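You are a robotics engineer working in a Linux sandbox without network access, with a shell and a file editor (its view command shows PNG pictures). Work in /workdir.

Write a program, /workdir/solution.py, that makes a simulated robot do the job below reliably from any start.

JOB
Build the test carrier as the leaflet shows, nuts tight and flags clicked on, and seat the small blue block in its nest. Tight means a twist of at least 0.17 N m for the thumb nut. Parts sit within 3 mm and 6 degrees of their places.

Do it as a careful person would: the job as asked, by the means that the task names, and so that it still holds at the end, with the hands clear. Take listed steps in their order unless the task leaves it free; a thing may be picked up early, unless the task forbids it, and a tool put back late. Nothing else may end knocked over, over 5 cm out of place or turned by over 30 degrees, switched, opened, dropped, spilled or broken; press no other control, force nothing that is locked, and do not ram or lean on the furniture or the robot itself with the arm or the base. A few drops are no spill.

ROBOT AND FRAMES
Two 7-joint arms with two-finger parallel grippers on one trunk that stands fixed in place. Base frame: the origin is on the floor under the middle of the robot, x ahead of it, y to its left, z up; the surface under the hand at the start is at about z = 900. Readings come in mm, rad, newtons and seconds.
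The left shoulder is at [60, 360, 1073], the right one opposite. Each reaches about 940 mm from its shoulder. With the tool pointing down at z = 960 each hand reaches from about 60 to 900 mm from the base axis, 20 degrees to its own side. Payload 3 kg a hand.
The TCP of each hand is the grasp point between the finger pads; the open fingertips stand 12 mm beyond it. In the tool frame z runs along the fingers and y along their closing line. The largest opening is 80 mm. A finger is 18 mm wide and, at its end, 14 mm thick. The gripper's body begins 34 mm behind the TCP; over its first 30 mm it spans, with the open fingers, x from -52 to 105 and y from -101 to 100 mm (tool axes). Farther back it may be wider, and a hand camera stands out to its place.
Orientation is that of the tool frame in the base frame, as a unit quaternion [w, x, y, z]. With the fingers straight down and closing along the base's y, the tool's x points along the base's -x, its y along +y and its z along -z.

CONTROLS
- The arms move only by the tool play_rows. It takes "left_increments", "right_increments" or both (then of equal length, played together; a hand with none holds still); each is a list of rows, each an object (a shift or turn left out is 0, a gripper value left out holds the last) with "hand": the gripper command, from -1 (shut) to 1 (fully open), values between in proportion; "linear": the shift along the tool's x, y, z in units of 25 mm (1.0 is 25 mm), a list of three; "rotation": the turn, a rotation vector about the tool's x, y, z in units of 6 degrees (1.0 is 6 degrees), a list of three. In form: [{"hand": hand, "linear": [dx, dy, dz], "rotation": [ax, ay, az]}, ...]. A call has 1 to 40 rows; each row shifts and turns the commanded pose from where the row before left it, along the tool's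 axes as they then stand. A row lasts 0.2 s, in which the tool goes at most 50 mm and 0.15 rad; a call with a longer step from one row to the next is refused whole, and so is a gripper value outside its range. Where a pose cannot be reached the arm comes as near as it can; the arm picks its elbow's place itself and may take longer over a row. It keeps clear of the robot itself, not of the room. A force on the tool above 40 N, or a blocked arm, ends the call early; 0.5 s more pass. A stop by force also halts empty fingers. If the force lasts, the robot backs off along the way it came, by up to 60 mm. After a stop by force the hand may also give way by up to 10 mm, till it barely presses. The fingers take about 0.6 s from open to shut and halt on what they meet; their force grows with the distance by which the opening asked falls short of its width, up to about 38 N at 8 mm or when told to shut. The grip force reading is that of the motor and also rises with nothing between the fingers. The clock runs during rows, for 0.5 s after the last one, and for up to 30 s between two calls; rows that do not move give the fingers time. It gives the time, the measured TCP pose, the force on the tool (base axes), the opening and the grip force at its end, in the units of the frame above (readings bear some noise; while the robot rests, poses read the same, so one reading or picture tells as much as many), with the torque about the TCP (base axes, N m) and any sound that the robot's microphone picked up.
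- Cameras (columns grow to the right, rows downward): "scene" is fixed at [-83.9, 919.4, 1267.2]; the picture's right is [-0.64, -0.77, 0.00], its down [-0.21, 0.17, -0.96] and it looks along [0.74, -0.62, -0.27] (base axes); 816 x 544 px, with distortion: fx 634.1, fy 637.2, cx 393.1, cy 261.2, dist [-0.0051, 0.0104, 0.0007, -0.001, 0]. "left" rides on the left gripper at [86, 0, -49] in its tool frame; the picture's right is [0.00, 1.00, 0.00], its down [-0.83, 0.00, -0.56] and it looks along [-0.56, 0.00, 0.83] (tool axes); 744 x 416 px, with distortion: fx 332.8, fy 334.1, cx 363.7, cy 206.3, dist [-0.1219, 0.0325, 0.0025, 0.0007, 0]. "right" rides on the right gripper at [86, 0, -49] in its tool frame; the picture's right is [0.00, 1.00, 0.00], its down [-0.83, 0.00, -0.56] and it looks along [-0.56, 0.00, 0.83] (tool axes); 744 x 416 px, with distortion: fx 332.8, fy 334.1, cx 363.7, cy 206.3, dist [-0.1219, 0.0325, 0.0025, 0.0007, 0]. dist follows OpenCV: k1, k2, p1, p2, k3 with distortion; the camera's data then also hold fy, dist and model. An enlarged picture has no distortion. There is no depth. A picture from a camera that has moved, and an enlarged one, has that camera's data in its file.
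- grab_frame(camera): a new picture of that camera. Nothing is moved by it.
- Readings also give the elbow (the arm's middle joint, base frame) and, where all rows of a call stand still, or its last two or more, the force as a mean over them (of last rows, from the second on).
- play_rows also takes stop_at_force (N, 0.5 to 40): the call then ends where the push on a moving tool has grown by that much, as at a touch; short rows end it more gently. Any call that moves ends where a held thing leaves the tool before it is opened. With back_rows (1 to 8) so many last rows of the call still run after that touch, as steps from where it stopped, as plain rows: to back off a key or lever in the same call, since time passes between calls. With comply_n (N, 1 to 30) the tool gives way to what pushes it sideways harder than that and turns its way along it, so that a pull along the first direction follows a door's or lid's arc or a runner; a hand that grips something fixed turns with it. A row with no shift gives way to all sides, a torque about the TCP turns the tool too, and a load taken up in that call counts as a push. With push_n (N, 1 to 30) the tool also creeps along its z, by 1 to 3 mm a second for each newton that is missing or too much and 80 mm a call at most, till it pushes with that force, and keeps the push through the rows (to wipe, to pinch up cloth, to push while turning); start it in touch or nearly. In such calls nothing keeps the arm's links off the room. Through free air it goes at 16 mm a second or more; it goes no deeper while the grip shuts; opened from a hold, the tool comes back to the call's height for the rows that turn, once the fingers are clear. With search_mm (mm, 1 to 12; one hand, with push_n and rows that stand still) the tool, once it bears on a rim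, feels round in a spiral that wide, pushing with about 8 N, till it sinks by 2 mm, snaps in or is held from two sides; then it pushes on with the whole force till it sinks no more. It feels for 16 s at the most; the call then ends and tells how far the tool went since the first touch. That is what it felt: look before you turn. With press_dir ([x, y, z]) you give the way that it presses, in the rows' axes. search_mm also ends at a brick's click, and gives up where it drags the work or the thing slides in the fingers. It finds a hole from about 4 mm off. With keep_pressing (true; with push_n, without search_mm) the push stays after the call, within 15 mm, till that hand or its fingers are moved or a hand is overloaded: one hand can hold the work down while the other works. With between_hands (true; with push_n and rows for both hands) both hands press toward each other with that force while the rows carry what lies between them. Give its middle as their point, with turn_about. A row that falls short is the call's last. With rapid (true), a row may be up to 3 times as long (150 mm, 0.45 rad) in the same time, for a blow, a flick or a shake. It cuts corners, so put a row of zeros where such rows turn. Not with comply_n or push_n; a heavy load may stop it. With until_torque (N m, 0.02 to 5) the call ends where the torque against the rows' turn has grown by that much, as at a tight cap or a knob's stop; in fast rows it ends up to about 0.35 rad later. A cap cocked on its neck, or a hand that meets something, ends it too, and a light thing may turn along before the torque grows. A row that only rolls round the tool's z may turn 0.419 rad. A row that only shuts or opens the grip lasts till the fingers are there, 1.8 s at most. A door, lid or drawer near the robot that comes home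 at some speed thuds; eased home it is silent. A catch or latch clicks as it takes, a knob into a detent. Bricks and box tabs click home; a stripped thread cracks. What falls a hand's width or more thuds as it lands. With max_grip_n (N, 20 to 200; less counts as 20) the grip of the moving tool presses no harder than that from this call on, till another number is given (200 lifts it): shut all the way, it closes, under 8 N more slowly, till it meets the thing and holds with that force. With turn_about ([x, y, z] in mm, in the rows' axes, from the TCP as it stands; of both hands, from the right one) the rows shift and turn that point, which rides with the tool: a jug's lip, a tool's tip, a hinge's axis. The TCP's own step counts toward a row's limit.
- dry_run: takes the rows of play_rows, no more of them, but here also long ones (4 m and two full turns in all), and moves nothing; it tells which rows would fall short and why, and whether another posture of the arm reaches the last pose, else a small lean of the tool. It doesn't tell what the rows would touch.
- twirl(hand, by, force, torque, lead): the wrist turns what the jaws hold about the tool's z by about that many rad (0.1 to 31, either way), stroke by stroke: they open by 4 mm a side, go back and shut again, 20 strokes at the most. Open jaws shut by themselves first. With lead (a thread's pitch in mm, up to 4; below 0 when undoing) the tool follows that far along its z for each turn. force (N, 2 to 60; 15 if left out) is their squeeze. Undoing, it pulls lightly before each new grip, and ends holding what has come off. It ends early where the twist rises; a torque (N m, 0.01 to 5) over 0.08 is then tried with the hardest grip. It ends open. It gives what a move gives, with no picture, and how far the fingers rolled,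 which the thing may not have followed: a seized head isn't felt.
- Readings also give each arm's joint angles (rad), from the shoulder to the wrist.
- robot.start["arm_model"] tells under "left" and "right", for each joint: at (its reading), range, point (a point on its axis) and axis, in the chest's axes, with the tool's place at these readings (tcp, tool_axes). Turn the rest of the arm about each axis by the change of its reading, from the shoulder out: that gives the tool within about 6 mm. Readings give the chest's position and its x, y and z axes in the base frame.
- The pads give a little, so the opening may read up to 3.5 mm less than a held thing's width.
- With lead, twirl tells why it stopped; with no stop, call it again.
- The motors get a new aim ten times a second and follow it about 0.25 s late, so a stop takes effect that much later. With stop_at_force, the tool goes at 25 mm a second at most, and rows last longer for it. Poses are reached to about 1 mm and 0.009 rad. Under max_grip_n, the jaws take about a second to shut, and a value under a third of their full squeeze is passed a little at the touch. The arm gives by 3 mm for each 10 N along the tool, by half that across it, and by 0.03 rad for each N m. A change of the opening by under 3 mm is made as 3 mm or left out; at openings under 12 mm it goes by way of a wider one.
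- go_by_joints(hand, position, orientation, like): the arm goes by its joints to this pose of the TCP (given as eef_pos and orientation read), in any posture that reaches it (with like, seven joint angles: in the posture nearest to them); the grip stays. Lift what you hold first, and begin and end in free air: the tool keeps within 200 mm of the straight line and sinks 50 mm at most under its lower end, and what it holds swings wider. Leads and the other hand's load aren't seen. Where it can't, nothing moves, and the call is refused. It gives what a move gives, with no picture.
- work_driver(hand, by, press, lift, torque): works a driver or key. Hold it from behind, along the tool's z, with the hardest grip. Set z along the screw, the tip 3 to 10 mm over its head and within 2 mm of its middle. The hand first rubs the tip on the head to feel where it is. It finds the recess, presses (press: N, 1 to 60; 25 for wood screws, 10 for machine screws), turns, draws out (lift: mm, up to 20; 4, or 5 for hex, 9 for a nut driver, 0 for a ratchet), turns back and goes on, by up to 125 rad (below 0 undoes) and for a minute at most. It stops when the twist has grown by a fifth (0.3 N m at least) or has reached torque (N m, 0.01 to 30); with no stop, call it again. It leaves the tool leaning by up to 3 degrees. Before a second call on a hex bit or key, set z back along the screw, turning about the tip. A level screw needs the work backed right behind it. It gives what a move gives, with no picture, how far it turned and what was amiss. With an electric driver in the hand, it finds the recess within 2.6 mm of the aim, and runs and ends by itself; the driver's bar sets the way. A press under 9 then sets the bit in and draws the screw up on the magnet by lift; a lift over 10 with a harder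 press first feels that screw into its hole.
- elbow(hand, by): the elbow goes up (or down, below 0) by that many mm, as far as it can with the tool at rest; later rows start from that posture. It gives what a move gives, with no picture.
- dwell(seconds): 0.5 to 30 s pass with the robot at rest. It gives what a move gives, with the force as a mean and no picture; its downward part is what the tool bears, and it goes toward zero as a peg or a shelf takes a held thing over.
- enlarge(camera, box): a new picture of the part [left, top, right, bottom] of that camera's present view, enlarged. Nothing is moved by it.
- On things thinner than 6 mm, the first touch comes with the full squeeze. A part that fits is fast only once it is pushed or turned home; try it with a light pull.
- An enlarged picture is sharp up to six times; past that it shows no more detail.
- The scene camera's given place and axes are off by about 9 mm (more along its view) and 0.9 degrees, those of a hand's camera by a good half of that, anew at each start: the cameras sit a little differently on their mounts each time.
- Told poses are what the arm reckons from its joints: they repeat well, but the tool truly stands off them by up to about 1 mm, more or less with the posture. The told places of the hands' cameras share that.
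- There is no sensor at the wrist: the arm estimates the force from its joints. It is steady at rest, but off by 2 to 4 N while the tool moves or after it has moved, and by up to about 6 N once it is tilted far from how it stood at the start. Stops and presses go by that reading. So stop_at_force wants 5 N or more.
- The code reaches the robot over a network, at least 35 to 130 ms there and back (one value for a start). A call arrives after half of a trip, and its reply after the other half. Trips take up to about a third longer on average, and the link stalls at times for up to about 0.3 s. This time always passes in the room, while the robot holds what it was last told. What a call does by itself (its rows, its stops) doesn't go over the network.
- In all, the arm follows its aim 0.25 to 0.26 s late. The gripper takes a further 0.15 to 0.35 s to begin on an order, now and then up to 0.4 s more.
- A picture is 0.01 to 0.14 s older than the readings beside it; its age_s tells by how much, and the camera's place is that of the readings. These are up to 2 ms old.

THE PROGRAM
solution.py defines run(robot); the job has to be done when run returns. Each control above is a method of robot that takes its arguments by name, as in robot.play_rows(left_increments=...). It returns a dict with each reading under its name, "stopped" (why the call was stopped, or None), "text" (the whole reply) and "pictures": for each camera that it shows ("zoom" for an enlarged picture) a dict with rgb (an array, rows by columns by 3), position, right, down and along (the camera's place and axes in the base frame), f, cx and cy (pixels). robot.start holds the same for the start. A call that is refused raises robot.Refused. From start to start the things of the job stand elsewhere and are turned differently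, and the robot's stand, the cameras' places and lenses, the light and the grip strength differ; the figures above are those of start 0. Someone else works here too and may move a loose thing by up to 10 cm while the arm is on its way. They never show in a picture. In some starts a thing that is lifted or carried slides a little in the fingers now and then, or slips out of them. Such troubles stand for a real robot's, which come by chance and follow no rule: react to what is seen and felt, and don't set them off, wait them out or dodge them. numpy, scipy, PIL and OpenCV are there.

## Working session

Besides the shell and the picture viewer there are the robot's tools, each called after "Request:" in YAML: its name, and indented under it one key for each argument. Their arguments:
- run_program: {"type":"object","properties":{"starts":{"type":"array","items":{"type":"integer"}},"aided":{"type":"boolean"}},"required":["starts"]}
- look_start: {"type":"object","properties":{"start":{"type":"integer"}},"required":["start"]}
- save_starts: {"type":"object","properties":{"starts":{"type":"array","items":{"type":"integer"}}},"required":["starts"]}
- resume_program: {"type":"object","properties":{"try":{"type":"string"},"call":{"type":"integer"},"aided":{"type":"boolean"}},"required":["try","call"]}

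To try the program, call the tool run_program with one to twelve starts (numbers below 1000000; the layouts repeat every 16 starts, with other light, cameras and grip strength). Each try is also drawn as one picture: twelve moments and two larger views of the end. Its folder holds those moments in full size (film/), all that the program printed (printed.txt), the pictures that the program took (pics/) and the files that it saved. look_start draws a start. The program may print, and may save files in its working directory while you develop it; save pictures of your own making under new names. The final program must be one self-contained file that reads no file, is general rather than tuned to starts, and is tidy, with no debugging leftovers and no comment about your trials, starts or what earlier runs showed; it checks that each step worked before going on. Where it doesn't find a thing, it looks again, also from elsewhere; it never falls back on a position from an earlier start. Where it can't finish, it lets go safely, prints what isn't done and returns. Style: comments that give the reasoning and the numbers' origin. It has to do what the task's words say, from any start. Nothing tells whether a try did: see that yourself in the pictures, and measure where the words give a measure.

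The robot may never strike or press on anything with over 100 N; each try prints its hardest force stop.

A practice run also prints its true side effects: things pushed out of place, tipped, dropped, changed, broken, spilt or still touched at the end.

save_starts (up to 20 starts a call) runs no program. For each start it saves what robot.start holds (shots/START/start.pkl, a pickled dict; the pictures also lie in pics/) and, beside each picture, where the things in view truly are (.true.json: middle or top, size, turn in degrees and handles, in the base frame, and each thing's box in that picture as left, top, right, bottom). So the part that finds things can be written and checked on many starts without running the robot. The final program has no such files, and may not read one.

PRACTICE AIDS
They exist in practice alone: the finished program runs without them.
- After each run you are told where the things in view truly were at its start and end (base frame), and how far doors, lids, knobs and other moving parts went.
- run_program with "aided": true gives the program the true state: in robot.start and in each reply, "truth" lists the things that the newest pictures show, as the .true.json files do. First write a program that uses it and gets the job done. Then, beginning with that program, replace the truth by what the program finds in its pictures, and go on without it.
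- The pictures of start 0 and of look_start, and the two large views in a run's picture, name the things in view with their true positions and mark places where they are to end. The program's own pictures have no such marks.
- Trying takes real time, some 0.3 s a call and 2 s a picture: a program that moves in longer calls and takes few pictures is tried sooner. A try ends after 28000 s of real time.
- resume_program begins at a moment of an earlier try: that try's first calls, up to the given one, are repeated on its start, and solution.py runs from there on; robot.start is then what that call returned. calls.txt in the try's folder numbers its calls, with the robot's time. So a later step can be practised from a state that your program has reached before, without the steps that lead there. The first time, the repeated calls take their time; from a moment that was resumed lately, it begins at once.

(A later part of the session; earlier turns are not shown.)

```bash
cd /workdir; cat dev/vis0.py; cat lay.py; python3 lay.py | head -150
```

```text
import pickle,numpy as np,sys,cv2
from scipy.spatial.transform import Rotation as Rot
from scipy.optimize import least_squares
def Rq(q): return Rot.from_quat([q[1],q[2],q[3],q[0]]).as_matrix()
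def rz(a): c,s=np.cos(a),np.sin(a); return np.array([[c,-s,0],[s,c,0],[0,0,1.]])
def rv(v): return Rot.from_rotvec(v).as_matrix()
a=np.arctan2(.5615,.8275)
A0=np.array([[0,1,0],[-np.cos(a),0,-np.sin(a)],[-np.sin(a),0,np.cos(a)]]); C0=np.array([85.6,0,-48.5])
class V:
    def __init__(s,shot,mode='cam'):
        p=shot['pic']; s.p=p; s.tag=shot['tag']; h=shot['hand']; s.read=shot['read']; s.hand=h
        s.im=cv2.GaussianBlur(p['rgb'].astype(np.float32),(0,0),0.8)
        A=np.array([p['right'],p['down'],p['along']]); U,_,W=np.linalg.svd(A); A=U@W
        s.Rc=A.T@A0; s.tc=p['position']-s.Rc@C0
        s.Rt=Rq(s.read[h+'_orientation']); s.tt=np.array(s.read[h+'_eef_pos'])
        s.R,s.t=(s.Rc,s.tc) if mode=='cam' else (s.Rt,s.tt) if mode=='tool' else (s.Rc,s.tt)
        s.set(np.zeros(6))
    def set(s,c,d=np.zeros(6)):
        R=rv(d[3:])@s.R
        s.C=s.t+d[:3]+R@(C0+c[:3]); s.A=rv(c[3:6])@A0@R.T
    def proj(s,P):
        p=s.p; X=(P-s.C)@s.A.T
        u=X[...,:2]/X[...,2:]
        if 'dist' in p:
            k1,k2,p1,p2,k3=p['dist']; r=(u**2).sum(-1); x,y=u[...,0],u[...,1]; g=1+k1*r+k2*r*r
            u=np.stack([x*g+2*p1*x*y+p2*(r+2*x*x),y*g+p1*(r+2*y*y)+2*p2*x*y],-1)
        return u*[p['f'],p.get('fy',p['f'])]+[p['cx'],p['cy']]
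    def meas(s,P,T,kind,rng):
        uv=s.proj(P); t=s.proj(P+T*0.1)-uv; t/=np.linalg.norm(t,axis=1,keepdims=True); n=np.c_[t[:,1],-t[:,0]]
        k=s.p['f']/((P-s.C)@s.A[2])
        Rr=max(3,int(rng*np.median(k))); o=np.arange(-Rr-4,Rr+4.01,.5)
        prof=0
        for q in (-2,-1,0,1,2):
            m=(uv[:,None]+n[:,None]*o[None,:,None]+q*t[:,None]).astype(np.float32)
            prof=prof+cv2.remap(s.im,m[...,0],m[...,1],cv2.INTER_LINEAR,borderMode=cv2.BORDER_REPLICATE)/5
        g=np.zeros_like(prof); g[:,1:-1]=prof[:,2:]-prof[:,:-2]
        L=prof.mean(2); G=np.linalg.norm(g,axis=2)/1.73
        from scipy.ndimage import gaussian_filter1d
        rid=gaussian_filter1d(L,max(1.5,np.median(k)*0.8),axis=1,order=2)*10
        kk=kind[:,None]
        resp=np.where(kk==2,rid,np.where(kk==0,G,g.mean(2)*kk))
        resp2=resp*np.exp(-.5*(o/Rr)**2)*(abs(o)<=Rr)
        i=np.clip(resp2.argmax(1),1,len(o)-2); j=np.arange(len(P))
        a,b,c=resp[j,i-1],resp[j,i],resp[j,i+1]
        off=o[i]+.5*np.clip(.5*(a-c)/np.minimum(a-2*b+c,-1e-6),-1,1)
        H,W=s.im.shape[:2]
        ok=(uv[:,0]>5)&(uv[:,0]<W-6)&(uv[:,1]>5)&(uv[:,1]<H-6)&(b>1.0)
        return uv+off[:,None]*n,n,k,ok
    def draw(s,P,z=1):
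        im=cv2.resize(s.p['rgb'][...,::-1],None,fx=z,fy=z,interpolation=cv2.INTER_CUBIC)
        for u in s.proj(P):
            if abs(u).max()<5000: cv2.circle(im,(int((u[0]+.5)*z*16-8),int((u[1]+.5)*z*16-8)),12,(0,255,0),-1,cv2.LINE_AA,4)
        return im
    def rect(s,o,ex,ey,w,h,k):
        a,b=np.meshgrid(np.arange(-w,w,1/k),np.arange(h,-h,-1/k))
        uv=s.proj(o+a[...,None]*ex+b[...,None]*ey).astype(np.float32)
        return cv2.remap(s.p['rgb'][...,::-1].copy(),uv[...,0],uv[...,1],cv2.INTER_CUBIC)
def line(a,b,n,kind):
    a,b=np.array(a,float),np.array(b,float); u=(np.arange(n)+.5)[:,None]/n
    return a+(b-a)*u,np.tile((b-a)/np.linalg.norm(b-a),(n,1)),np.full(n,kind)
def circ(c,r,n,kind):
    t=np.arange(n)*2*np.pi/n
    return np.c_[np.cos(t),np.sin(t),0*t]*r+c,np.c_[-np.sin(t),np.cos(t),0*t],np.full(n,kind)
def cat(L): return [np.concatenate(x) for x in zip(*L)]
def place(m,p): R=rz(p[3]); return m[0]@R.T+p[:3],m[1]@R.T,m[2]
def fit(views,model,x0,rngs,prior=None,fs=0.08):
    x=np.array(x0,float)
    for rng in rngs:
        M=[v.meas(*model(x,i,v),rng) for i,v in enumerate(views)]
        def res(x):
            out=[]
            for i,v in enumerate(views):
                P=model(x,i,v)[0]; q,n,k,ok=M[i]
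                out.append((((v.proj(P)-q)*n).sum(1)/k)[ok])
            if prior: out.append(prior(x))
            return np.concatenate(out)
        r=least_squares(res,x,loss='cauchy',f_scale=max(fs,rng/8),x_scale='jac',max_nfev=12); x=r.x
    f=res(x)
    return x,np.median(abs(f)),np.mean(abs(f)<0.2)
import json,pickle,numpy as np,cv2
for s in range(16):
    d=pickle.load(open(f'shots/{s}/start.pkl','rb'))
    T={}
    for c in ('scene','left','right'):
        for t in json.load(open(f'shots/{s}/pics/000_{c}.true.json'))['things']:
            T[(t['name'],tuple(t['centre']))]=t
    print('---',s,d['left_eef_pos'],d['right_eef_pos'],d['chest position'], d['pictures']['scene']['position'])
    print('; '.join(f"{t['name'].split()[-1]} {[int(x) for x in t['centre']]} {t['yaw']:.0f}" for k,t in sorted(T.items())))
    if s<16: print('   ',{t['name']:t['size'] for t in T.values() if t['name'] not in ('parts rest','plastic cup')})
for c in ('left','right','scene'):
    ims=[cv2.imread(f'shots/{s}/pics/000_{c}.png') for s in range(16)]
    for h in range(2):
        M=np.vstack([np.hstack(ims[h*8+i*2:h*8+i*2+2]) for i in range(4)])
        cv2.imwrite(f'pics/all_{c}_{h}.png',M)
--- 0 [591.9, 307.9, 1233.5] [475.0, -101.0, 1241.7] [0.1, -0.1, 1072.9] [ -83.9  919.4 1267.2]
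bracket [575, 375, 915] -2; jig [684, 220, 935] -76; puck [658, 63, 912] -174; rest [534, 142, 906] -1; rest [575, 375, 906] -2; cup [800, 370, 938] -90; cup [810, 250, 938] -90; flag [649, -32, 913] 125; flag [702, -47, 913] -103; block [942, 119, 922] -138; spacer [551, 23, 908] -44; spacer [553, 226, 908] 94; nut [557, -66, 913] -30; nut [654, -153, 913] 57; washer [533, 115, 914] -91; washer [535, 169, 914] -91
    {'belt jig': [150.0, 100.0, 71.0], 'belt bracket': [108.0, 28.0, 5.0], 'carrier puck': [101.0, 101.0, 24.0], 'spacer': [18.0, 17.0, 16.0], 'washer': [18.0, 17.0, 3.0], 'small block': [45.0, 45.0, 45.0], 'thumb nut': [25.0, 24.0, 27.0], 'sensor flag': [15.0, 15.0, 26.0]}
--- 1 [558.8, 266.8, 1218.2] [503.2, -257.5, 1213.2] [-0.1, 0.0, 1072.9] [2.0000e-01 8.3410e+02 1.3579e+03]
bracket [599, 179, 915] 2; jig [638, 48, 935] 90; leaflet [611, 484, 1033] -85; puck [648, -107, 912] -4; rest [526, 79, 906] -11; rest [599, 179, 906] 2; cup [800, 220, 938] -90; flag [541, -63, 913] 161; flag [774, -112, 913] -152; block [892, 7, 922] -83; spacer [517, -118, 908] 74; spacer [789, 6, 908] 33; nut [660, -192, 913] 104; nut [707, -245, 913] 165; washer [521, 53, 914] -101; washer [532, 105, 914] -101
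    {'belt jig': [150.0, 100.0, 71.0], 'belt bracket': [108.0, 28.0, 5.0], 'carrier puck': [101.0, 101.0, 24.0], 'spacer': [18.0, 17.0, 16.0], 'washer': [18.0, 17.0, 3.0], 'small block': [45.0, 45.0, 45.0], 'thumb nut': [25.0, 24.0, 27.0], 'sensor flag': [15.0, 15.0, 26.0], 'carrier leaflet': [420.0, 193.0, 265.0]}
--- 2 [511.7, 164.5, 1207.7] [600.1, -265.9, 1166.4] [-0.0, -0.0, 1073.2] [ -72.   911.4 1335.1]
bracket [519, 207, 915] -5; jig [534, 51, 935] -101; puck [538, -134, 912] -106; rest [412, 100, 906] -1; rest [519, 207, 906] -5; cup [700, 220, 938] -90; cup [710, 100, 938] -90; flag [445, -56, 913] -154; flag [528, -257, 913] 106; block [757, -160, 922] -89; spacer [644, 109, 908] 165; spacer [692, -91, 908] -170; nut [470, -241, 913] 55; nut [660, -198, 913] -75; washer [412, 73, 914] -91; washer [413, 127, 914] -91
    {'belt jig': [150.0, 100.0, 71.0], 'belt bracket': [108.0, 28.0, 5.0], 'carrier puck': [101.0, 101.0, 24.0], 'spacer': [18.0, 17.0, 16.0], 'washer': [18.0, 17.0, 3.0], 'small block': [45.0, 45.0, 45.0], 'thumb nut': [25.0, 24.0, 27.0], 'sensor flag': [15.0, 15.0, 26.0]}
--- 3 [531.8, 241.5, 1230.4] [569.0, -317.9, 1189.3] [0.1, -0.1, 1073.0] [1429.8 -545.  1346.9]
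bracket [519, 139, 915] 2; jig [530, 10, 935] -90; leaflet [534, 439, 1033] -86; puck [566, -139, 912] 91; rest [519, 139, 906] 2; cup [700, 170, 938] -90; flag [480, -137, 913] 157; flag [636, 52, 913] -97; block [673, -216, 922] 24; spacer [678, -47, 908] -81; spacer [793, -66, 908] 113; measure [710, 280, 944] -90; nut [433, -325, 913] 163; nut [614, -46, 913] 0; washer [430, 19, 914] -78; washer [441, -34, 914] -78
    {'belt jig': [150.0, 100.0, 71.0], 'belt bracket': [108.0, 28.0, 5.0], 'carrier puck': [101.0, 101.0, 24.0], 'spacer': [18.0, 17.0, 16.0], 'washer': [18.0, 17.0, 3.0], 'small block': [45.0, 45.0, 45.0], 'thumb nut': [25.0, 24.0, 27.0], 'sensor flag': [15.0, 15.0, 26.0], 'carrier leaflet': [420.0, 193.0, 265.0], 'spirit measure': [44.0, 42.0, 88.0]}
--- 4 [460.6, 291.4, 1239.6] [519.9, -78.8, 1248.1] [0.1, -0.1, 1072.9] [  46.3 1066.1 1277.4]
bracket [603, 311, 915] 13; jig [604, 191, 935] -88; leaflet [590, 594, 1033] -85; puck [797, 40, 912] -103; rest [470, 86, 906] 11; rest [603, 311, 906] 13; cup [750, 320, 938] -90; flag [583, 65, 913] -95; flag [611, -166, 913] 159; block [580, -12, 922] 111; spacer [472, 301, 908] 93; spacer [683, -1, 908] -111; nut [479, -100, 913] 154; nut [704, -163, 913] -127; washer [464, 113, 914] -79; washer [475, 60, 914] -79
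    {'belt jig': [150.0, 100.0, 71.0], 'belt bracket': [108.0, 28.0, 5.0], 'carrier puck': [101.0, 101.0, 24.0], 'spacer': [18.0, 17.0, 16.0], 'washer': [18.0, 17.0, 3.0], 'small block': [45.0, 45.0, 45.0], 'thumb nut': [25.0, 24.0, 27.0], 'sensor flag': [15.0, 15.0, 26.0], 'carrier leaflet': [420.0, 193.0, 265.0]}
--- 5 [553.0, 335.6, 1192.3] [552.4, -102.8, 1225.4] [0.1, 0.1, 1073.0] [  16.8  920.3 1366.8]
bracket [630, 209, 915] 2; jig [571, 53, 935] -96; leaflet [571, 476, 1033] -83; puck [615, -105, 912] -90; rest [630, 209, 906] 2; cup [750, 220, 938] -90; flag [461, 176, 913] 83; flag [575, -259, 913] 49; block [749, -37, 922] 94; spacer [531, 191, 908] -48; spacer [665, 134, 908] 9; measure [760, 330, 944] -90; nut [476, -85, 913] -38; nut [641, -265, 913] -103; washer [464, -26, 914] -92; washer [465, 28, 914] -92
    {'belt jig': [150.0, 100.0, 71.0], 'belt bracket': [108.0, 28.0, 5.0], 'carrier puck': [101.0, 101.0, 24.0], 'spacer': [18.0, 17.0, 16.0], 'washer': [18.0, 17.0, 3.0], 'small block': [45.0, 45.0, 45.0], 'thumb nut': [25.0, 24.0, 27.0], 'sensor flag': [15.0, 15.0, 26.0], 'carrier leaflet': [420.0, 193.0, 265.0], 'spirit measure': [44.0, 42.0, 88.0]}
--- 6 [601.4, 221.0, 1219.9] [517.6, -202.7, 1221.2] [-0.0, -0.0, 1073.1] [-110.8  770.9 1313.8]
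bracket [568, 214, 915] 0; jig [594, 76, 935] -105; leaflet [577, 464, 1033] -88; puck [586, -89, 912] -172; rest [568, 214, 906] 0; cup [750, 220, 938] -90; flag [463, -39, 913] -26; flag [671, -169, 913] -12; block [808, -48, 922] -18; spacer [492, -147, 908] 49; spacer [770, 27, 908] -23; measure [760, 330, 944] -90; nut [555, -247, 913] -99; nut [719, -72, 913] -36; washer [462, 9, 914] -100; washer [472, 62, 914] -100
    {'belt jig': [150.0, 100.0, 71.0], 'belt bracket': [108.0, 28.0, 5.0], 'carrier puck': [101.0, 101.0, 24.0], 'spacer': [18.0, 17.0, 16.0], 'washer': [18.0, 17.0, 3.0], 'small block': [45.0, 45.0, 45.0], 'thumb nut': [25.0, 24.0, 27.0], 'sensor flag': [15.0, 15.0, 26.0], 'carrier leaflet': [420.0, 193.0, 265.0], 'spirit measure': [44.0, 42.0, 88.0]}
--- 7 [531.9, 335.7, 1199.5] [565.9, -132.1, 1207.0] [-0.2, 0.0, 1073.0] [ -81.8  903.1 1456.5]
bracket [605, 261, 915] -6; jig [611, 164, 935] 170; leaflet [570, 537, 1033] -83; puck [657, -97, 912] 68; rest [476, 168, 906] -13; rest [605, 261, 906] -6; cup [750, 270, 938] -90; flag [470, -219, 913] -80; flag [557, 25, 913] -21; block [660, 57, 922] -111; spacer [495, 85, 908] -135; spacer [546, -68, 908] 31; nut [532, -212, 913] 3; nut [646, -254, 913] 148; washer [470, 142, 914] -103; washer [482, 194, 914] -103
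    {'belt jig': [150.0, 100.0, 71.0], 'belt bracket': [108.0, 28.0, 5.0], 'carrier puck': [101.0, 101.0, 24.0], 'spacer': [18.0, 17.0, 16.0], 'washer': [18.0, 17.0, 3.0], 'small block': [45.0, 45.0, 45.0], 'thumb nut': [25.0, 24.0, 27.0], 'sensor flag': [15.0, 15.0, 26.0], 'carrier leaflet': [420.0, 193.0, 265.0]}
--- 8 [448.5, 410.6, 1192.9] [575.3, 0.1, 1166.3] [-0.1, -0.0, 1072.8] [  36.5 1062.1 1377.8]
bracket [684, 345, 915] -28; jig [618, 201, 935] -84; leaflet [615, 643, 1033] -84; puck [665, 45, 912] -90; rest [519, 254, 906] 15; rest [684, 345, 906] -28; cup [810, 250, 938] -90; flag [539, 68, 913] 152; flag [676, -158, 913] -72; block [727, 186, 922] -4; spacer [522, 112, 908] -139; spacer [593, 365, 908] -102; nut [710, 245, 913] -112; nut [796, 130, 913] -113; washer [512, 280, 914] -75; washer [526, 228, 914] -75
    {'belt jig': [150.0, 100.0, 71.0], 'belt bracket': [108.0, 28.0, 5.0], 'carrier puck': [101.0, 101.0, 24.0], 'spacer': [18.0, 17.0, 16.0], 'washer': [18.0, 17.0, 3.0], 'small block': [45.0, 45.0, 45.0], 'thumb nut': [25.0, 24.0, 27.0], 'sensor flag': [15.0, 15.0, 26.0], 'carrier leaflet': [420.0, 193.0, 265.0]}
--- 9 [537.1, 243.1, 1182.2] [530.4, -284.0, 1176.2] [-0.1, -0.1, 1073.1] [  34.3  948.9 1289.8]
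bracket [526, 176, 915] -9; jig [475, 48, 935] 87; leaflet [477, 461, 1033] -84; puck [450, -112, 912] 1; rest [526, 176, 906] -9; cup [650, 170, 938] -90; flag [581, -178, 913] 133; flag [595, -28, 913] 24; block [744, -105, 922] -88; spacer [529, -222, 908] 70; spacer [618, -235, 908] -54; measure [660, 280, 944] -90; nut [394, -193, 913] -99; nut [526, -307, 913] -75; washer [368, 125, 914] -84; washer [373, 72, 914] -84
    {'belt jig': [150.0, 100.0, 71.0], 'belt bracket': [108.0, 28.0, 5.0], 'carrier puck': [101.0, 101.0, 24.0], 'spacer': [18.0, 17.0, 16.0], 'washer': [18.0, 17.0, 3.0], 'small block': [45.0, 45.0, 45.0], 'thumb nut': [25.0, 24.0, 27.0], 'sensor flag': [15.0, 15.0, 26.0], 'spirit measure': [44.0, 42.0, 88.0], 'carrier leaflet': [420.0, 193.0, 265.0]}
--- 10 [569.7, 315.0, 1176.9] [582.2, -153.9, 1249.7] [0.0, 0.1, 1072.9] [1280.7 -457.7 1375.9]
bracket [560, 248, 915] -27; jig [672, 73, 935] 86; leaflet [629, 528, 1033] -90; puck [574, -92, 912] 78; rest [560, 141, 906] -3; rest [560, 248, 906] -27; cup [800, 270, 938] -90; flag [552, 56, 913] -61; flag [720, -37, 913] -110; block [769, 38, 922] -11; spacer [730, 183, 908] 86; spacer [845, 72, 908] 154; nut [642, -204, 913] 8; nut [672, -48, 913] -14; washer [559, 114, 914] -93; washer [562, 168, 914] -93
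    {'belt jig': [150.0, 100.0, 71.0], 'belt bracket': [108.0, 28.0, 5.0], 'carrier puck': [101.0, 101.0, 24.0], 'spacer': [18.0, 17.0, 16.0], 'washer': [18.0, 17.0, 3.0], 'small block': [45.0, 45.0, 45.0], 'thumb nut': [25.0, 24.0, 27.0], 'sensor flag': [15.0, 15.0, 26.0], 'carrier leaflet': [420.0, 193.0, 265.0]}
--- 11 [422.4, 370.8, 1162.7] [627.1, -99.6, 1157.7] [0.0, -0.1, 1073.0] [-151.2 1009.3 1275.7]
bracket [579, 306, 915] -30; jig [531, 176, 935] -91; leaflet [524, 604, 1033] -84; puck [705, 51, 912] -64; rest [434, 115, 906] 2; rest [579, 306, 906] -30; cup [700, 320, 938] -90; flag [435, -113, 913] -54; flag [621, 146, 913] 51; block [485, 4, 922] -96; spacer [425, 27, 908] 140; spacer [569, 3, 908] 10; nut [604, -103, 913] 71; nut [702, -143, 913] -99; washer [433, 142, 914] -88; washer [435, 88, 914] -88
    {'belt jig': [150.0, 100.0, 71.0], 'belt bracket': [108.0, 28.0, 5.0], 'carrier puck': [101.0, 101.0, 24.0], 'spacer': [18.0, 17.0, 16.0], 'washer': [18.0, 17.0, 3.0], 'small block': [45.0, 45.0, 45.0], 'thumb nut': [25.0, 24.0, 27.0], 'sensor flag': [15.0, 15.0, 26.0], 'carrier leaflet': [420.0, 193.0, 265.0]}
--- 12 [493.6, 204.8, 1194.5] [615.9, -248.2, 1187.5] [-0.1, 0.1, 1073.0] [   8.9  978.6 1336.2]
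bracket [545, 222, 915] -29; jig [576, 80, 935] -93; leaflet [586, 516, 1033] -87; puck [748, -36, 912] -15; rest [482, 123, 906] 1; rest [545, 222, 906] -29; cup [750, 220, 938] -90; flag [602, -105, 913] 118; flag [623, -39, 913] 67; block [573, -164, 922] -74; spacer [464, -34, 908] -176; spacer [663, 121, 908] 82; nut [685, -255, 913] -179; nut [820, -207, 913] 21; washer [481, 150, 914] -89; washer [482, 96, 914] -89
    {'belt jig': [150.0, 100.0, 71.0], 'belt bracket': [108.0, 28.0, 5.0], 'carrier puck': [101.0, 101.0, 24.0], 'spacer': [18.0, 17.0, 16.0], 'washer': [18.0, 17.0, 3.0], 'small block': [45.0, 45.0, 45.0], 'thumb nut': [25.0, 24.0, 27.0], 'sensor flag': [15.0, 15.0, 26.0], 'carrier leaflet': [420.0, 193.0, 265.0]}
--- 13 [536.2, 189.6, 1145.8] [604.7, -227.0, 1175.5] [0.1, 0.0, 1073.1] [1214.7  906.5 1407.2]
bracket [492, 197, 915] -14; jig [551, 84, 935] 12; puck [506, -190, 912] 101; rest [418, 49, 906] -13; rest [492, 197, 906] -14; cup [700, 220, 938] -90; cup [710, 100, 938] -90; flag [408, -151, 913] -37; flag [763, -57, 913] -167; block [802, 50, 922] 18; spacer [505, -37, 908] -165; spacer [709, -13, 908] 4; nut [631, -128, 913] 0; nut [775, -248, 913] -105; washer [412, 23, 914] -103; washer [423, 76, 914] -103
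    {'belt jig': [150.0, 100.0, 71.0], 'belt bracket': [108.0, 28.0, 5.0], 'carrier puck': [101.0, 101.0, 24.0], 'spacer': [18.0, 17.0, 16.0], 'washer': [18.0, 17.0, 3.0], 'small block': [45.0, 45.0, 45.0], 'thumb nut': [25.0, 24.0, 27.0], 'sensor flag': [15.0, 15.0, 26.0]}
--- 14 [541.2, 431.4, 1180.6] [509.8, -93.6, 1205.1] [-0.0, -0.2, 1072.9] [ -91.2  882.4 1454.2]
bracket [416, 275, 915] -10; jig [474, 139, 935] -100; leaflet [467, 558, 1033] -84; puck [781, -11, 912] -72; rest [416, 275, 906] -10; cup [650, 320, 938] -90; flag [511, -217, 913] 43; flag [682, 86, 913] -46; block [592, 107, 922] 100; spacer [399, 24, 908] 41; spacer [429, -34, 908] -37; measure [660, 430, 944] -90; nut [406, -103, 913] 178; nut [516, -151, 913] 64; washer [366, 77, 914] -90; washer [366, 131, 914] -90
    {'belt jig': [150.0, 100.0, 71.0], 'belt bracket': [108.0, 28.0, 5.0], 'carrier puck': [101.0, 101.0, 24.0], 'spacer': [18.0, 17.0, 16.0], 'washer': [18.0, 17.0, 3.0], 'small block': [45.0, 45.0, 45.0], 'thumb nut': [25.0, 24.0, 27.0], 'sensor flag': [15.0, 15.0, 26.0], 'carrier leaflet': [420.0, 193.0, 265.0], 'spirit measure': [44.0, 42.0, 88.0]}
--- 15 [623.1, 235.7, 1221.0] [600.7, -251.7, 1206.5] [-0.1, -0.0, 1073.1] [  56.7 -591.7 1312.8]
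bracket [561, 160, 915] -14; jig [623, 32, 935] -100; leaflet [624, 427, 1033] -87; puck [706, -183, 912] -153; rest [561, 160, 906] -14; cup [800, 170, 938] -90; flag [605, -309, 913] 57; flag [732, 87, 913] 70; block [769, -61, 922] 68; spacer [547, -78, 908] -4; spacer [867, -71, 908] -64; measure [810, 280, 944] -90; nut [501, -179, 913] -165; nut [572, -144, 913] 106; washer [513, -21, 914] -106; washer [527, 31, 914] -106
    {'belt jig': [150.0, 100.0, 71.0], 'belt bracket': [108.0, 28.0, 5.0], 'carrier puck': [101.0, 101.0, 24.0], 'spacer': [18.0, 17.0, 16.0], 'washer': [18.0, 17.0, 3.0], 'small block': [45.0, 45.0, 45.0], 'thumb nut': [25.0, 24.0, 27.0], 'sensor flag': [15.0, 15.0, 26.0], 'carrier leaflet': [420.0, 193.0, 265.0], 'spirit measure': [44.0, 42.0, 88.0]}
```

View /workdir/start0/pics/000_scene.png

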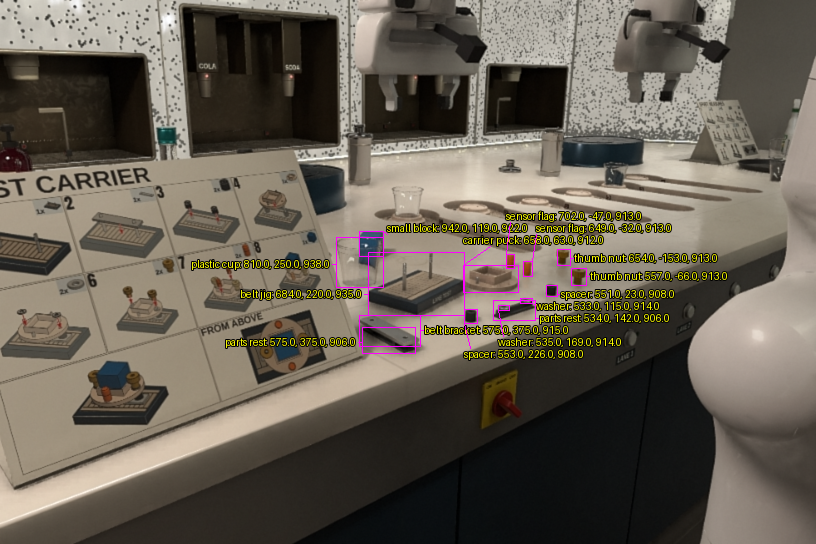

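```bash
cd /workdir; cat dev/mont.py; ls runs/010_start0 runs/010_start0/pics; cat runs/010_start0/printed.txt | cut -c1-200 | head -20; cat > dev/sv.py <<'E'
import pickle,sys,numpy as np,cv2
S=pickle.load(open(sys.argv[1],'rb'))
ims=[s['pic']['rgb'][...,::-1] for s in S if s['tag']==sys.argv[3]]
ims=[cv2.resize(i,(744,416)) for i in ims]
if len(ims)%2: ims.append(ims[0]*0)
cv2.imwrite(sys.argv[2],np.vstack([np.hstack(ims[i:i+2]) for i in range(0,len(ims),2)]))
E
python3 dev/sv.py runs/010_start0/shots.pkl pics/sv0.png survey;  python3 dev/sv.py runs/010_start15/shots.pkl pics/sv15.png survey
```

```text
import sys,cv2,numpy as np
def mont(files,out,cols=2,scale=1.0,label=True):
    ims=[cv2.imread(f) if isinstance(f,str) else f for f in files]
    ims=[cv2.resize(i,None,fx=scale,fy=scale,interpolation=cv2.INTER_AREA) if scale!=1 else i.copy() for i in ims]
    h=max(i.shape[0] for i in ims); w=max(i.shape[1] for i in ims)
    rows=(len(ims)+cols-1)//cols
    M=np.zeros((rows*h,cols*w,3),np.uint8)
    for k,i in enumerate(ims):
        if label and isinstance(files[k],str): cv2.putText(i,files[k].split('/')[-1][:-4],(3,12),0,0.45,(0,255,255),1)
        M[k//cols*h:k//cols*h+i.shape[0],k%cols*w:k%cols*w+i.shape[1]]=i
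    cv2.imwrite(out,M)
if __name__=='__main__':
    mont(sys.argv[4:],sys.argv[1],int(sys.argv[2]),float(sys.argv[3]))
runs/010_start0:
calls.txt
film
film.png
pics
printed.txt
shots.pkl
solution.py

runs/010_start0/pics:
000_left.json
000_left.png
000_right.json
000_right.png
000_scene.json
000_scene.png
003_left.json
003_left.png
004_right.json
004_right.png
006_left.json
006_left.png
007_right.json
007_right.png
010_left.json
010_left.png
011_right.json
011_right.png
013_left.json
013_left.png
014_right.json
014_right.png
015_zoom.json
015_zoom.png
016_zoom.json
016_zoom.png
1.2 None [array([ 0. , -0.1, -0.1]), array([-0.1,  0. ,  0. ])]
2.8 None [array([ 0.5,  0.2, -0.1]), array([-0.1, -0.3,  0.3])]
4.7 None [array([-0.4,  0.1, -0.3]), array([-0.1, -1.1,  0.1])]
6.6 None [array([-0.2,  0.3, -0.1]), array([0. , 0.2, 0.3])]
8.6 None [array([0.3, 0.4, 0.1]), array([-0.1, -0.5, -0.3])]
```

View /workdir/pics/sv0.png

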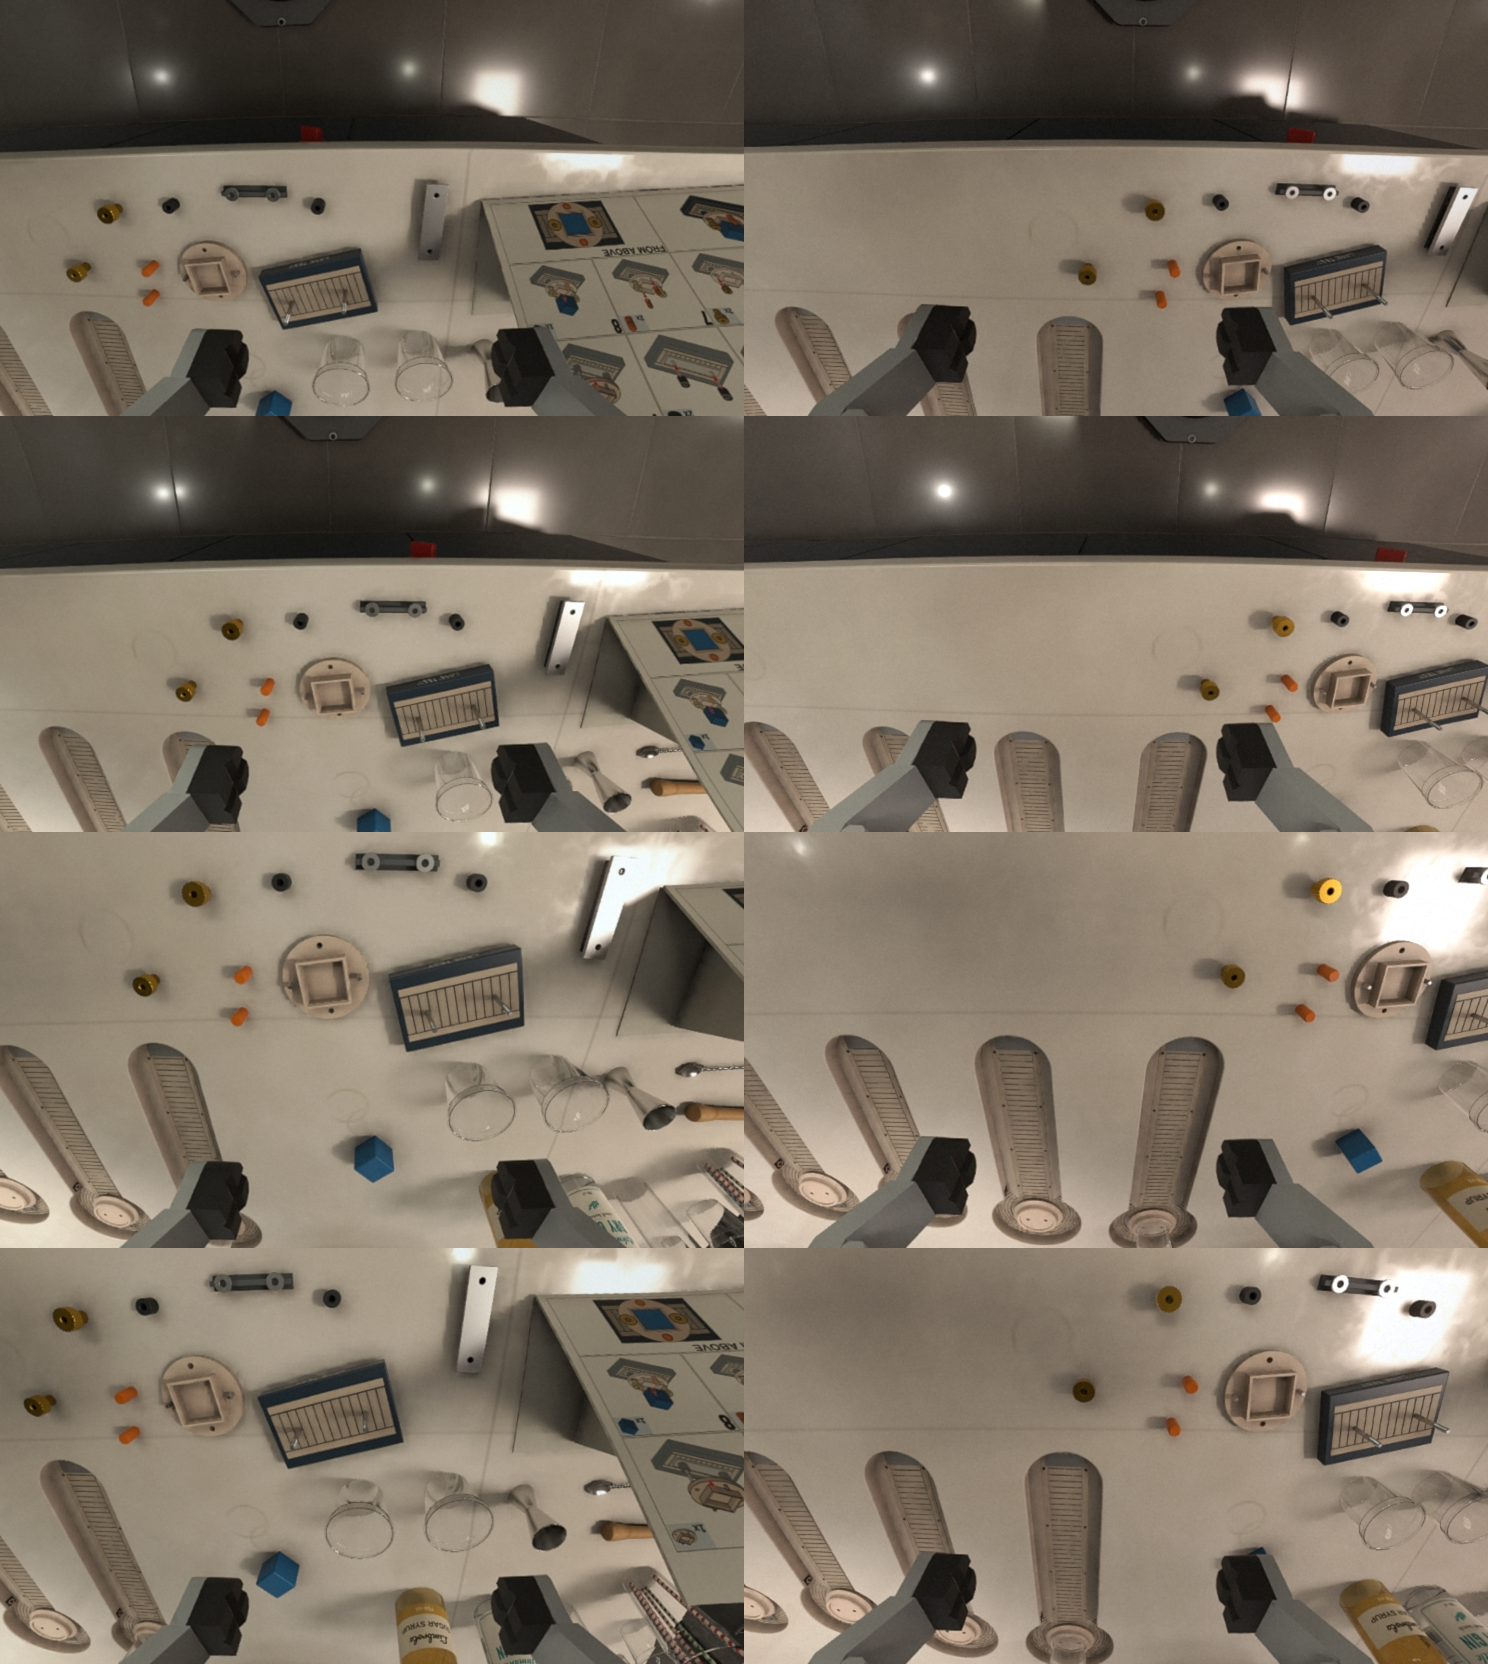

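View /workdir/pics/sv15.png

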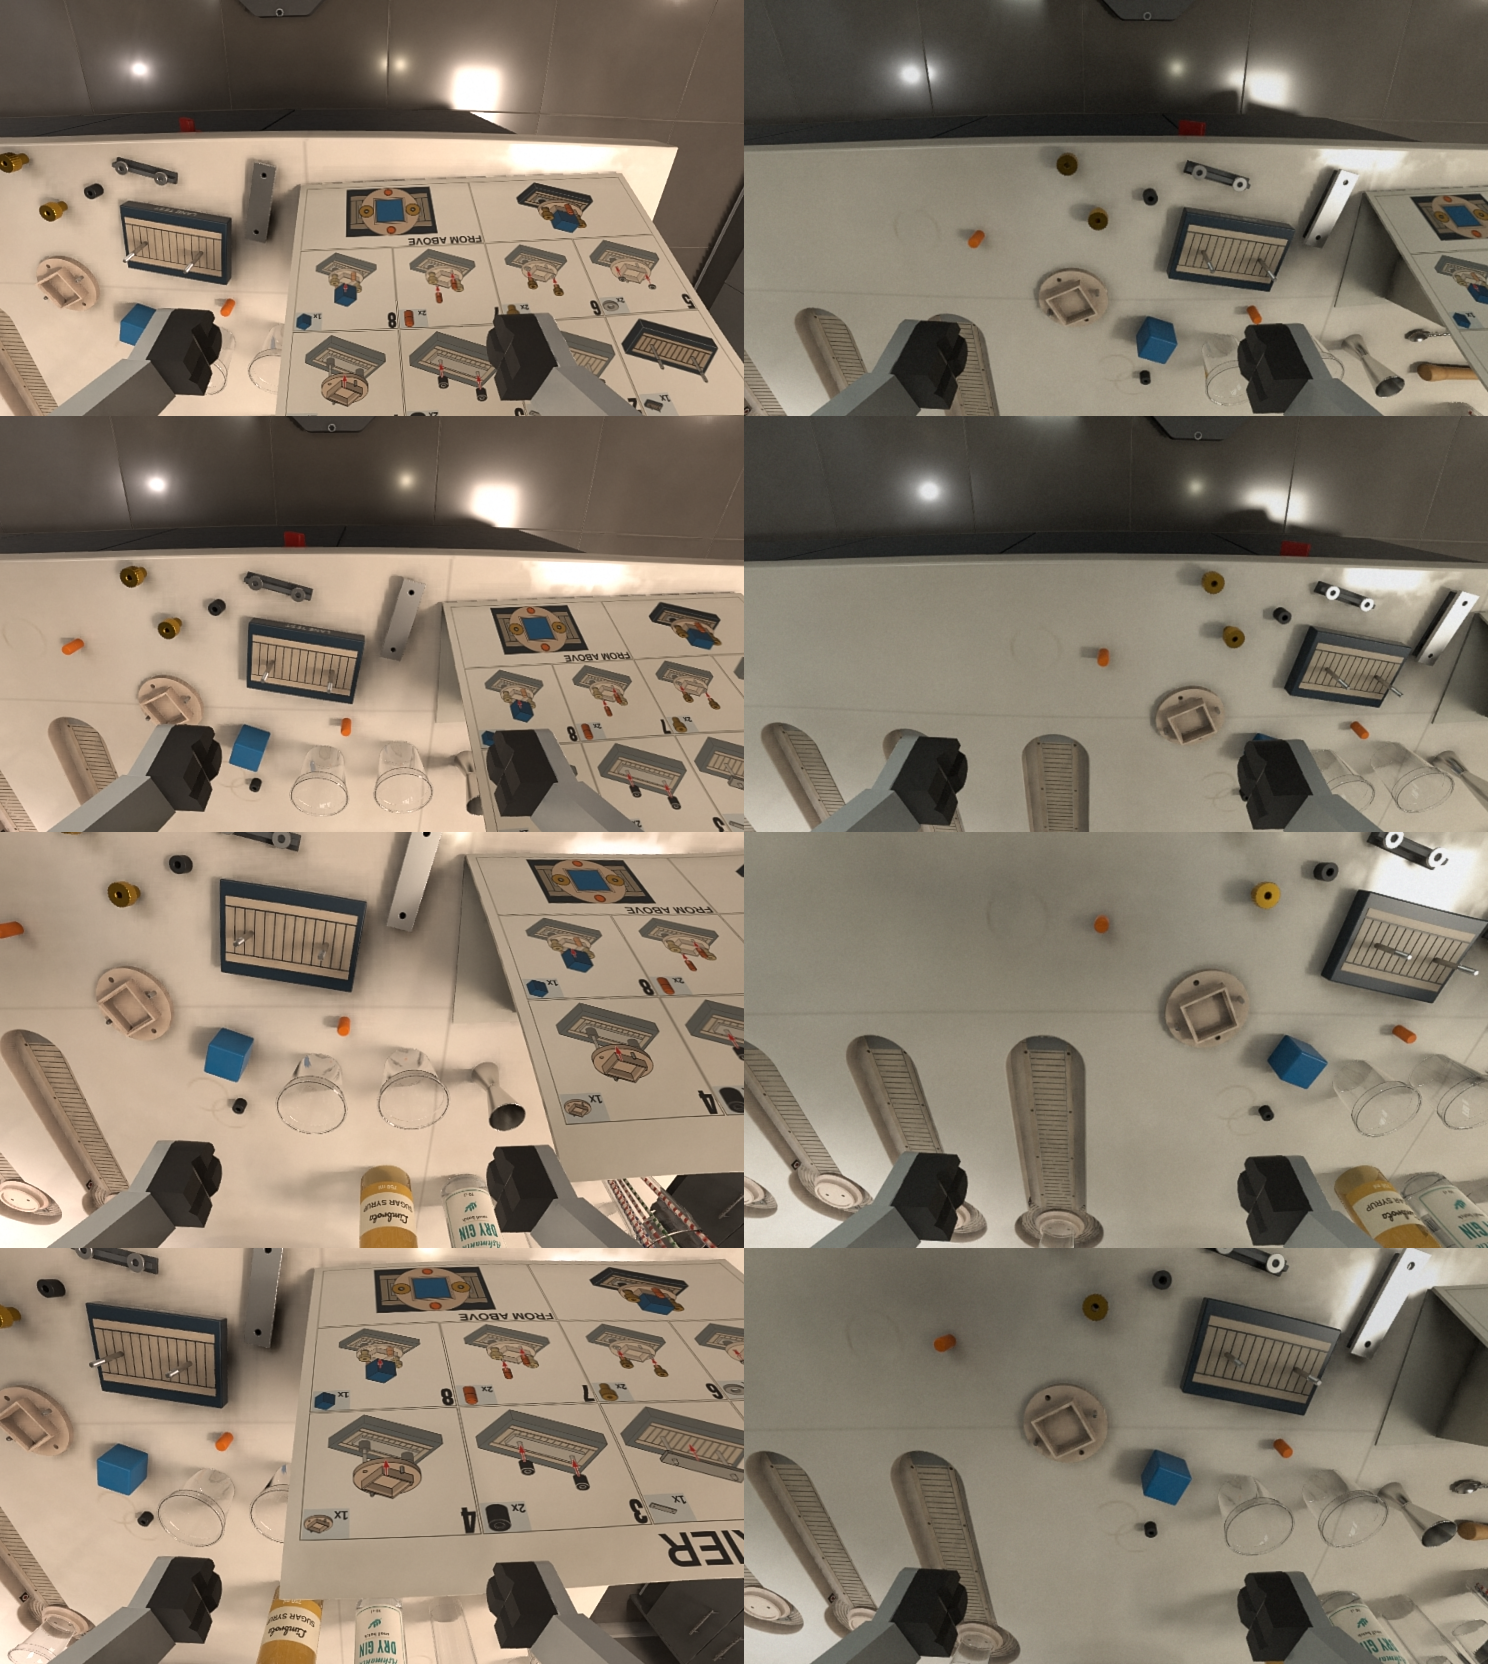

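```bash
cd /workdir; cat > dev/sv2.py <<'E'
import pickle,sys,numpy as np,cv2
ims=[]
for st in (0,8,13,15):
    S=pickle.load(open(f'runs/010_start{st}/shots.pkl','rb'))
    for s in S:
        if s['tag']=='fingers':
            im=s['pic']['rgb'][...,::-1]; print(im.shape,s['pic']['f'],s['pic']['cx'],s['pic']['cy'],s['read'][s['hand']+'_width'])
            ims.append((255*(im/255.)**0.6).astype(np.uint8))
cv2.imwrite('pics/f.png',np.vstack([np.hstack(ims[i:i+2]) for i in range(0,len(ims),2)]))
S=pickle.load(open('runs/004_start0/shots.pkl','rb'))
for i,s in enumerate(S): print(i,s['tag'],s['hand'],s['box'] and np.round(s['box']),s['read']['left_width'])
S=pickle.load(open('runs/005_start0/shots.pkl','rb'))
for i,s in enumerate(S): print(i,s['tag'],s['hand'],s['box'] and np.round(s['box']),s['read']['left_width'],s['read']['left_eef_pos'])
E
python3 dev/sv2.py
```

```text
(417, 744, 3) 426.4 360.2 106.3 79.9
(417, 744, 3) 426.4 360.2 106.3 79.9
(417, 744, 3) 426.4 360.2 106.3 80.0
(417, 744, 3) 426.4 360.2 106.3 80.0
(417, 744, 3) 426.4 360.2 106.3 80.0
(417, 744, 3) 426.4 360.2 106.3 80.0
(417, 744, 3) 426.4 360.2 106.3 80.0
(417, 744, 3) 426.4 360.2 106.3 80.0
0 jig left None 79.9
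1 jig left [182.  20. 549. 226.] 79.9
2 jig left None 79.9
3 jig left [187. 105. 542. 304.] 79.9
4 jig left None 79.9
5 jig left [194. 112. 532. 301.] 79.9
6 stud left [224. 215. 378. 302.] 79.9
7 jig left None 79.9
8 jig left [187. 105. 544. 306.] 79.9
9 jig left None 79.9
10 jig left [184.  47. 543. 249.] 79.9
11 stud left [312. 184. 469. 272.] 79.9
12 jig left None 79.9
13 jig left [184.  46. 546. 249.] 79.9
14 puck left None 79.9
15 puck left [190.  50. 537. 245.] 79.9
16 puck left None 79.9
17 puck left [171.  97. 555. 313.] 79.9
18 puck left None 79.9
19 puck left [173.  99. 555. 314.] 79.9
20 puck left None 79.9
21 puck left [166.  12. 561. 234.] 79.9
22 puck left None 79.9
23 puck left [193. 110. 535. 302.] 79.9
24 spacer left [292.  46. 440. 129.] 79.9
25 spacer left [292. 224. 434. 304.] 79.9
26 nut left [282.  39. 446. 131.] 79.9
27 nut left [287. 220. 442. 308.] 79.9
28 flag left [283.  41. 446. 133.] 79.9
29 flag left [286. 221. 441. 308.] 79.9
30 washer left [292.  45. 440. 128.] 79.9
31 washer left [292. 225. 433. 305.] 79.9
32 bracket left [202.  25. 526. 207.] 79.9
33 bracket left None 79.9
34 fingers80 left [214 248 514 416] 79.9
35 fingers30 left [214 248 514 416] 30.6
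36 fingers18 left [214 248 514 416] 18.4
37 fingers0 left [214 248 514 416] 0.0
38 hand right None 79.6
39 hand right None 79.6
0 held left [214 248 514 416] 0.0 [574.7, 375.4, 1039.8]
1 over left [214 248 514 416] 0.0 [683.5, 219.7, 986.3]
2 in left [214 248 514 416] 0.0 [684.3, 219.7, 943.9]
3 held left [214 248 514 416] 16.9 [552.8, 225.9, 1040.5]
4 over left [214 248 514 416] 16.9 [674.4, 258.6, 994.0]
5 in left [214 248 514 416] 16.9 [674.2, 258.6, 972.8]
6 held left [214 248 514 416] 16.6 [550.0, 22.7, 1040.9]
7 over left [214 248 514 416] 16.6 [694.1, 181.2, 994.2]
8 in left [214 248 514 416] 16.6 [694.1, 180.9, 946.3]
9 held left [214 248 514 416] 54.7 [674.0, 64.7, 1040.5]
10 over left [214 248 514 416] 54.7 [688.9, 205.2, 1000.3]
11 in left [214 248 514 416] 54.7 [688.3, 204.4, 976.6]
12 held left [214 248 514 416] 16.6 [535.2, 168.5, 1040.2]
13 over left [214 248 514 416] 16.6 [673.7, 258.7, 986.1]
14 in left [214 248 514 416] 16.6 [674.1, 258.3, 962.4]
15 held left [214 248 514 416] 16.2 [532.1, 115.8, 1040.0]
16 over left [214 248 514 416] 16.2 [693.5, 180.8, 986.5]
17 in left [214 248 514 416] 16.2 [693.8, 181.0, 961.9]
18 held left [214 248 514 416] 23.8 [556.9, -66.0, 1039.7]
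19 over left [214 248 514 416] 23.8 [674.0, 259.1, 1003.4]
20 in left [214 248 514 416] 23.8 [674.3, 258.9, 990.4]
```

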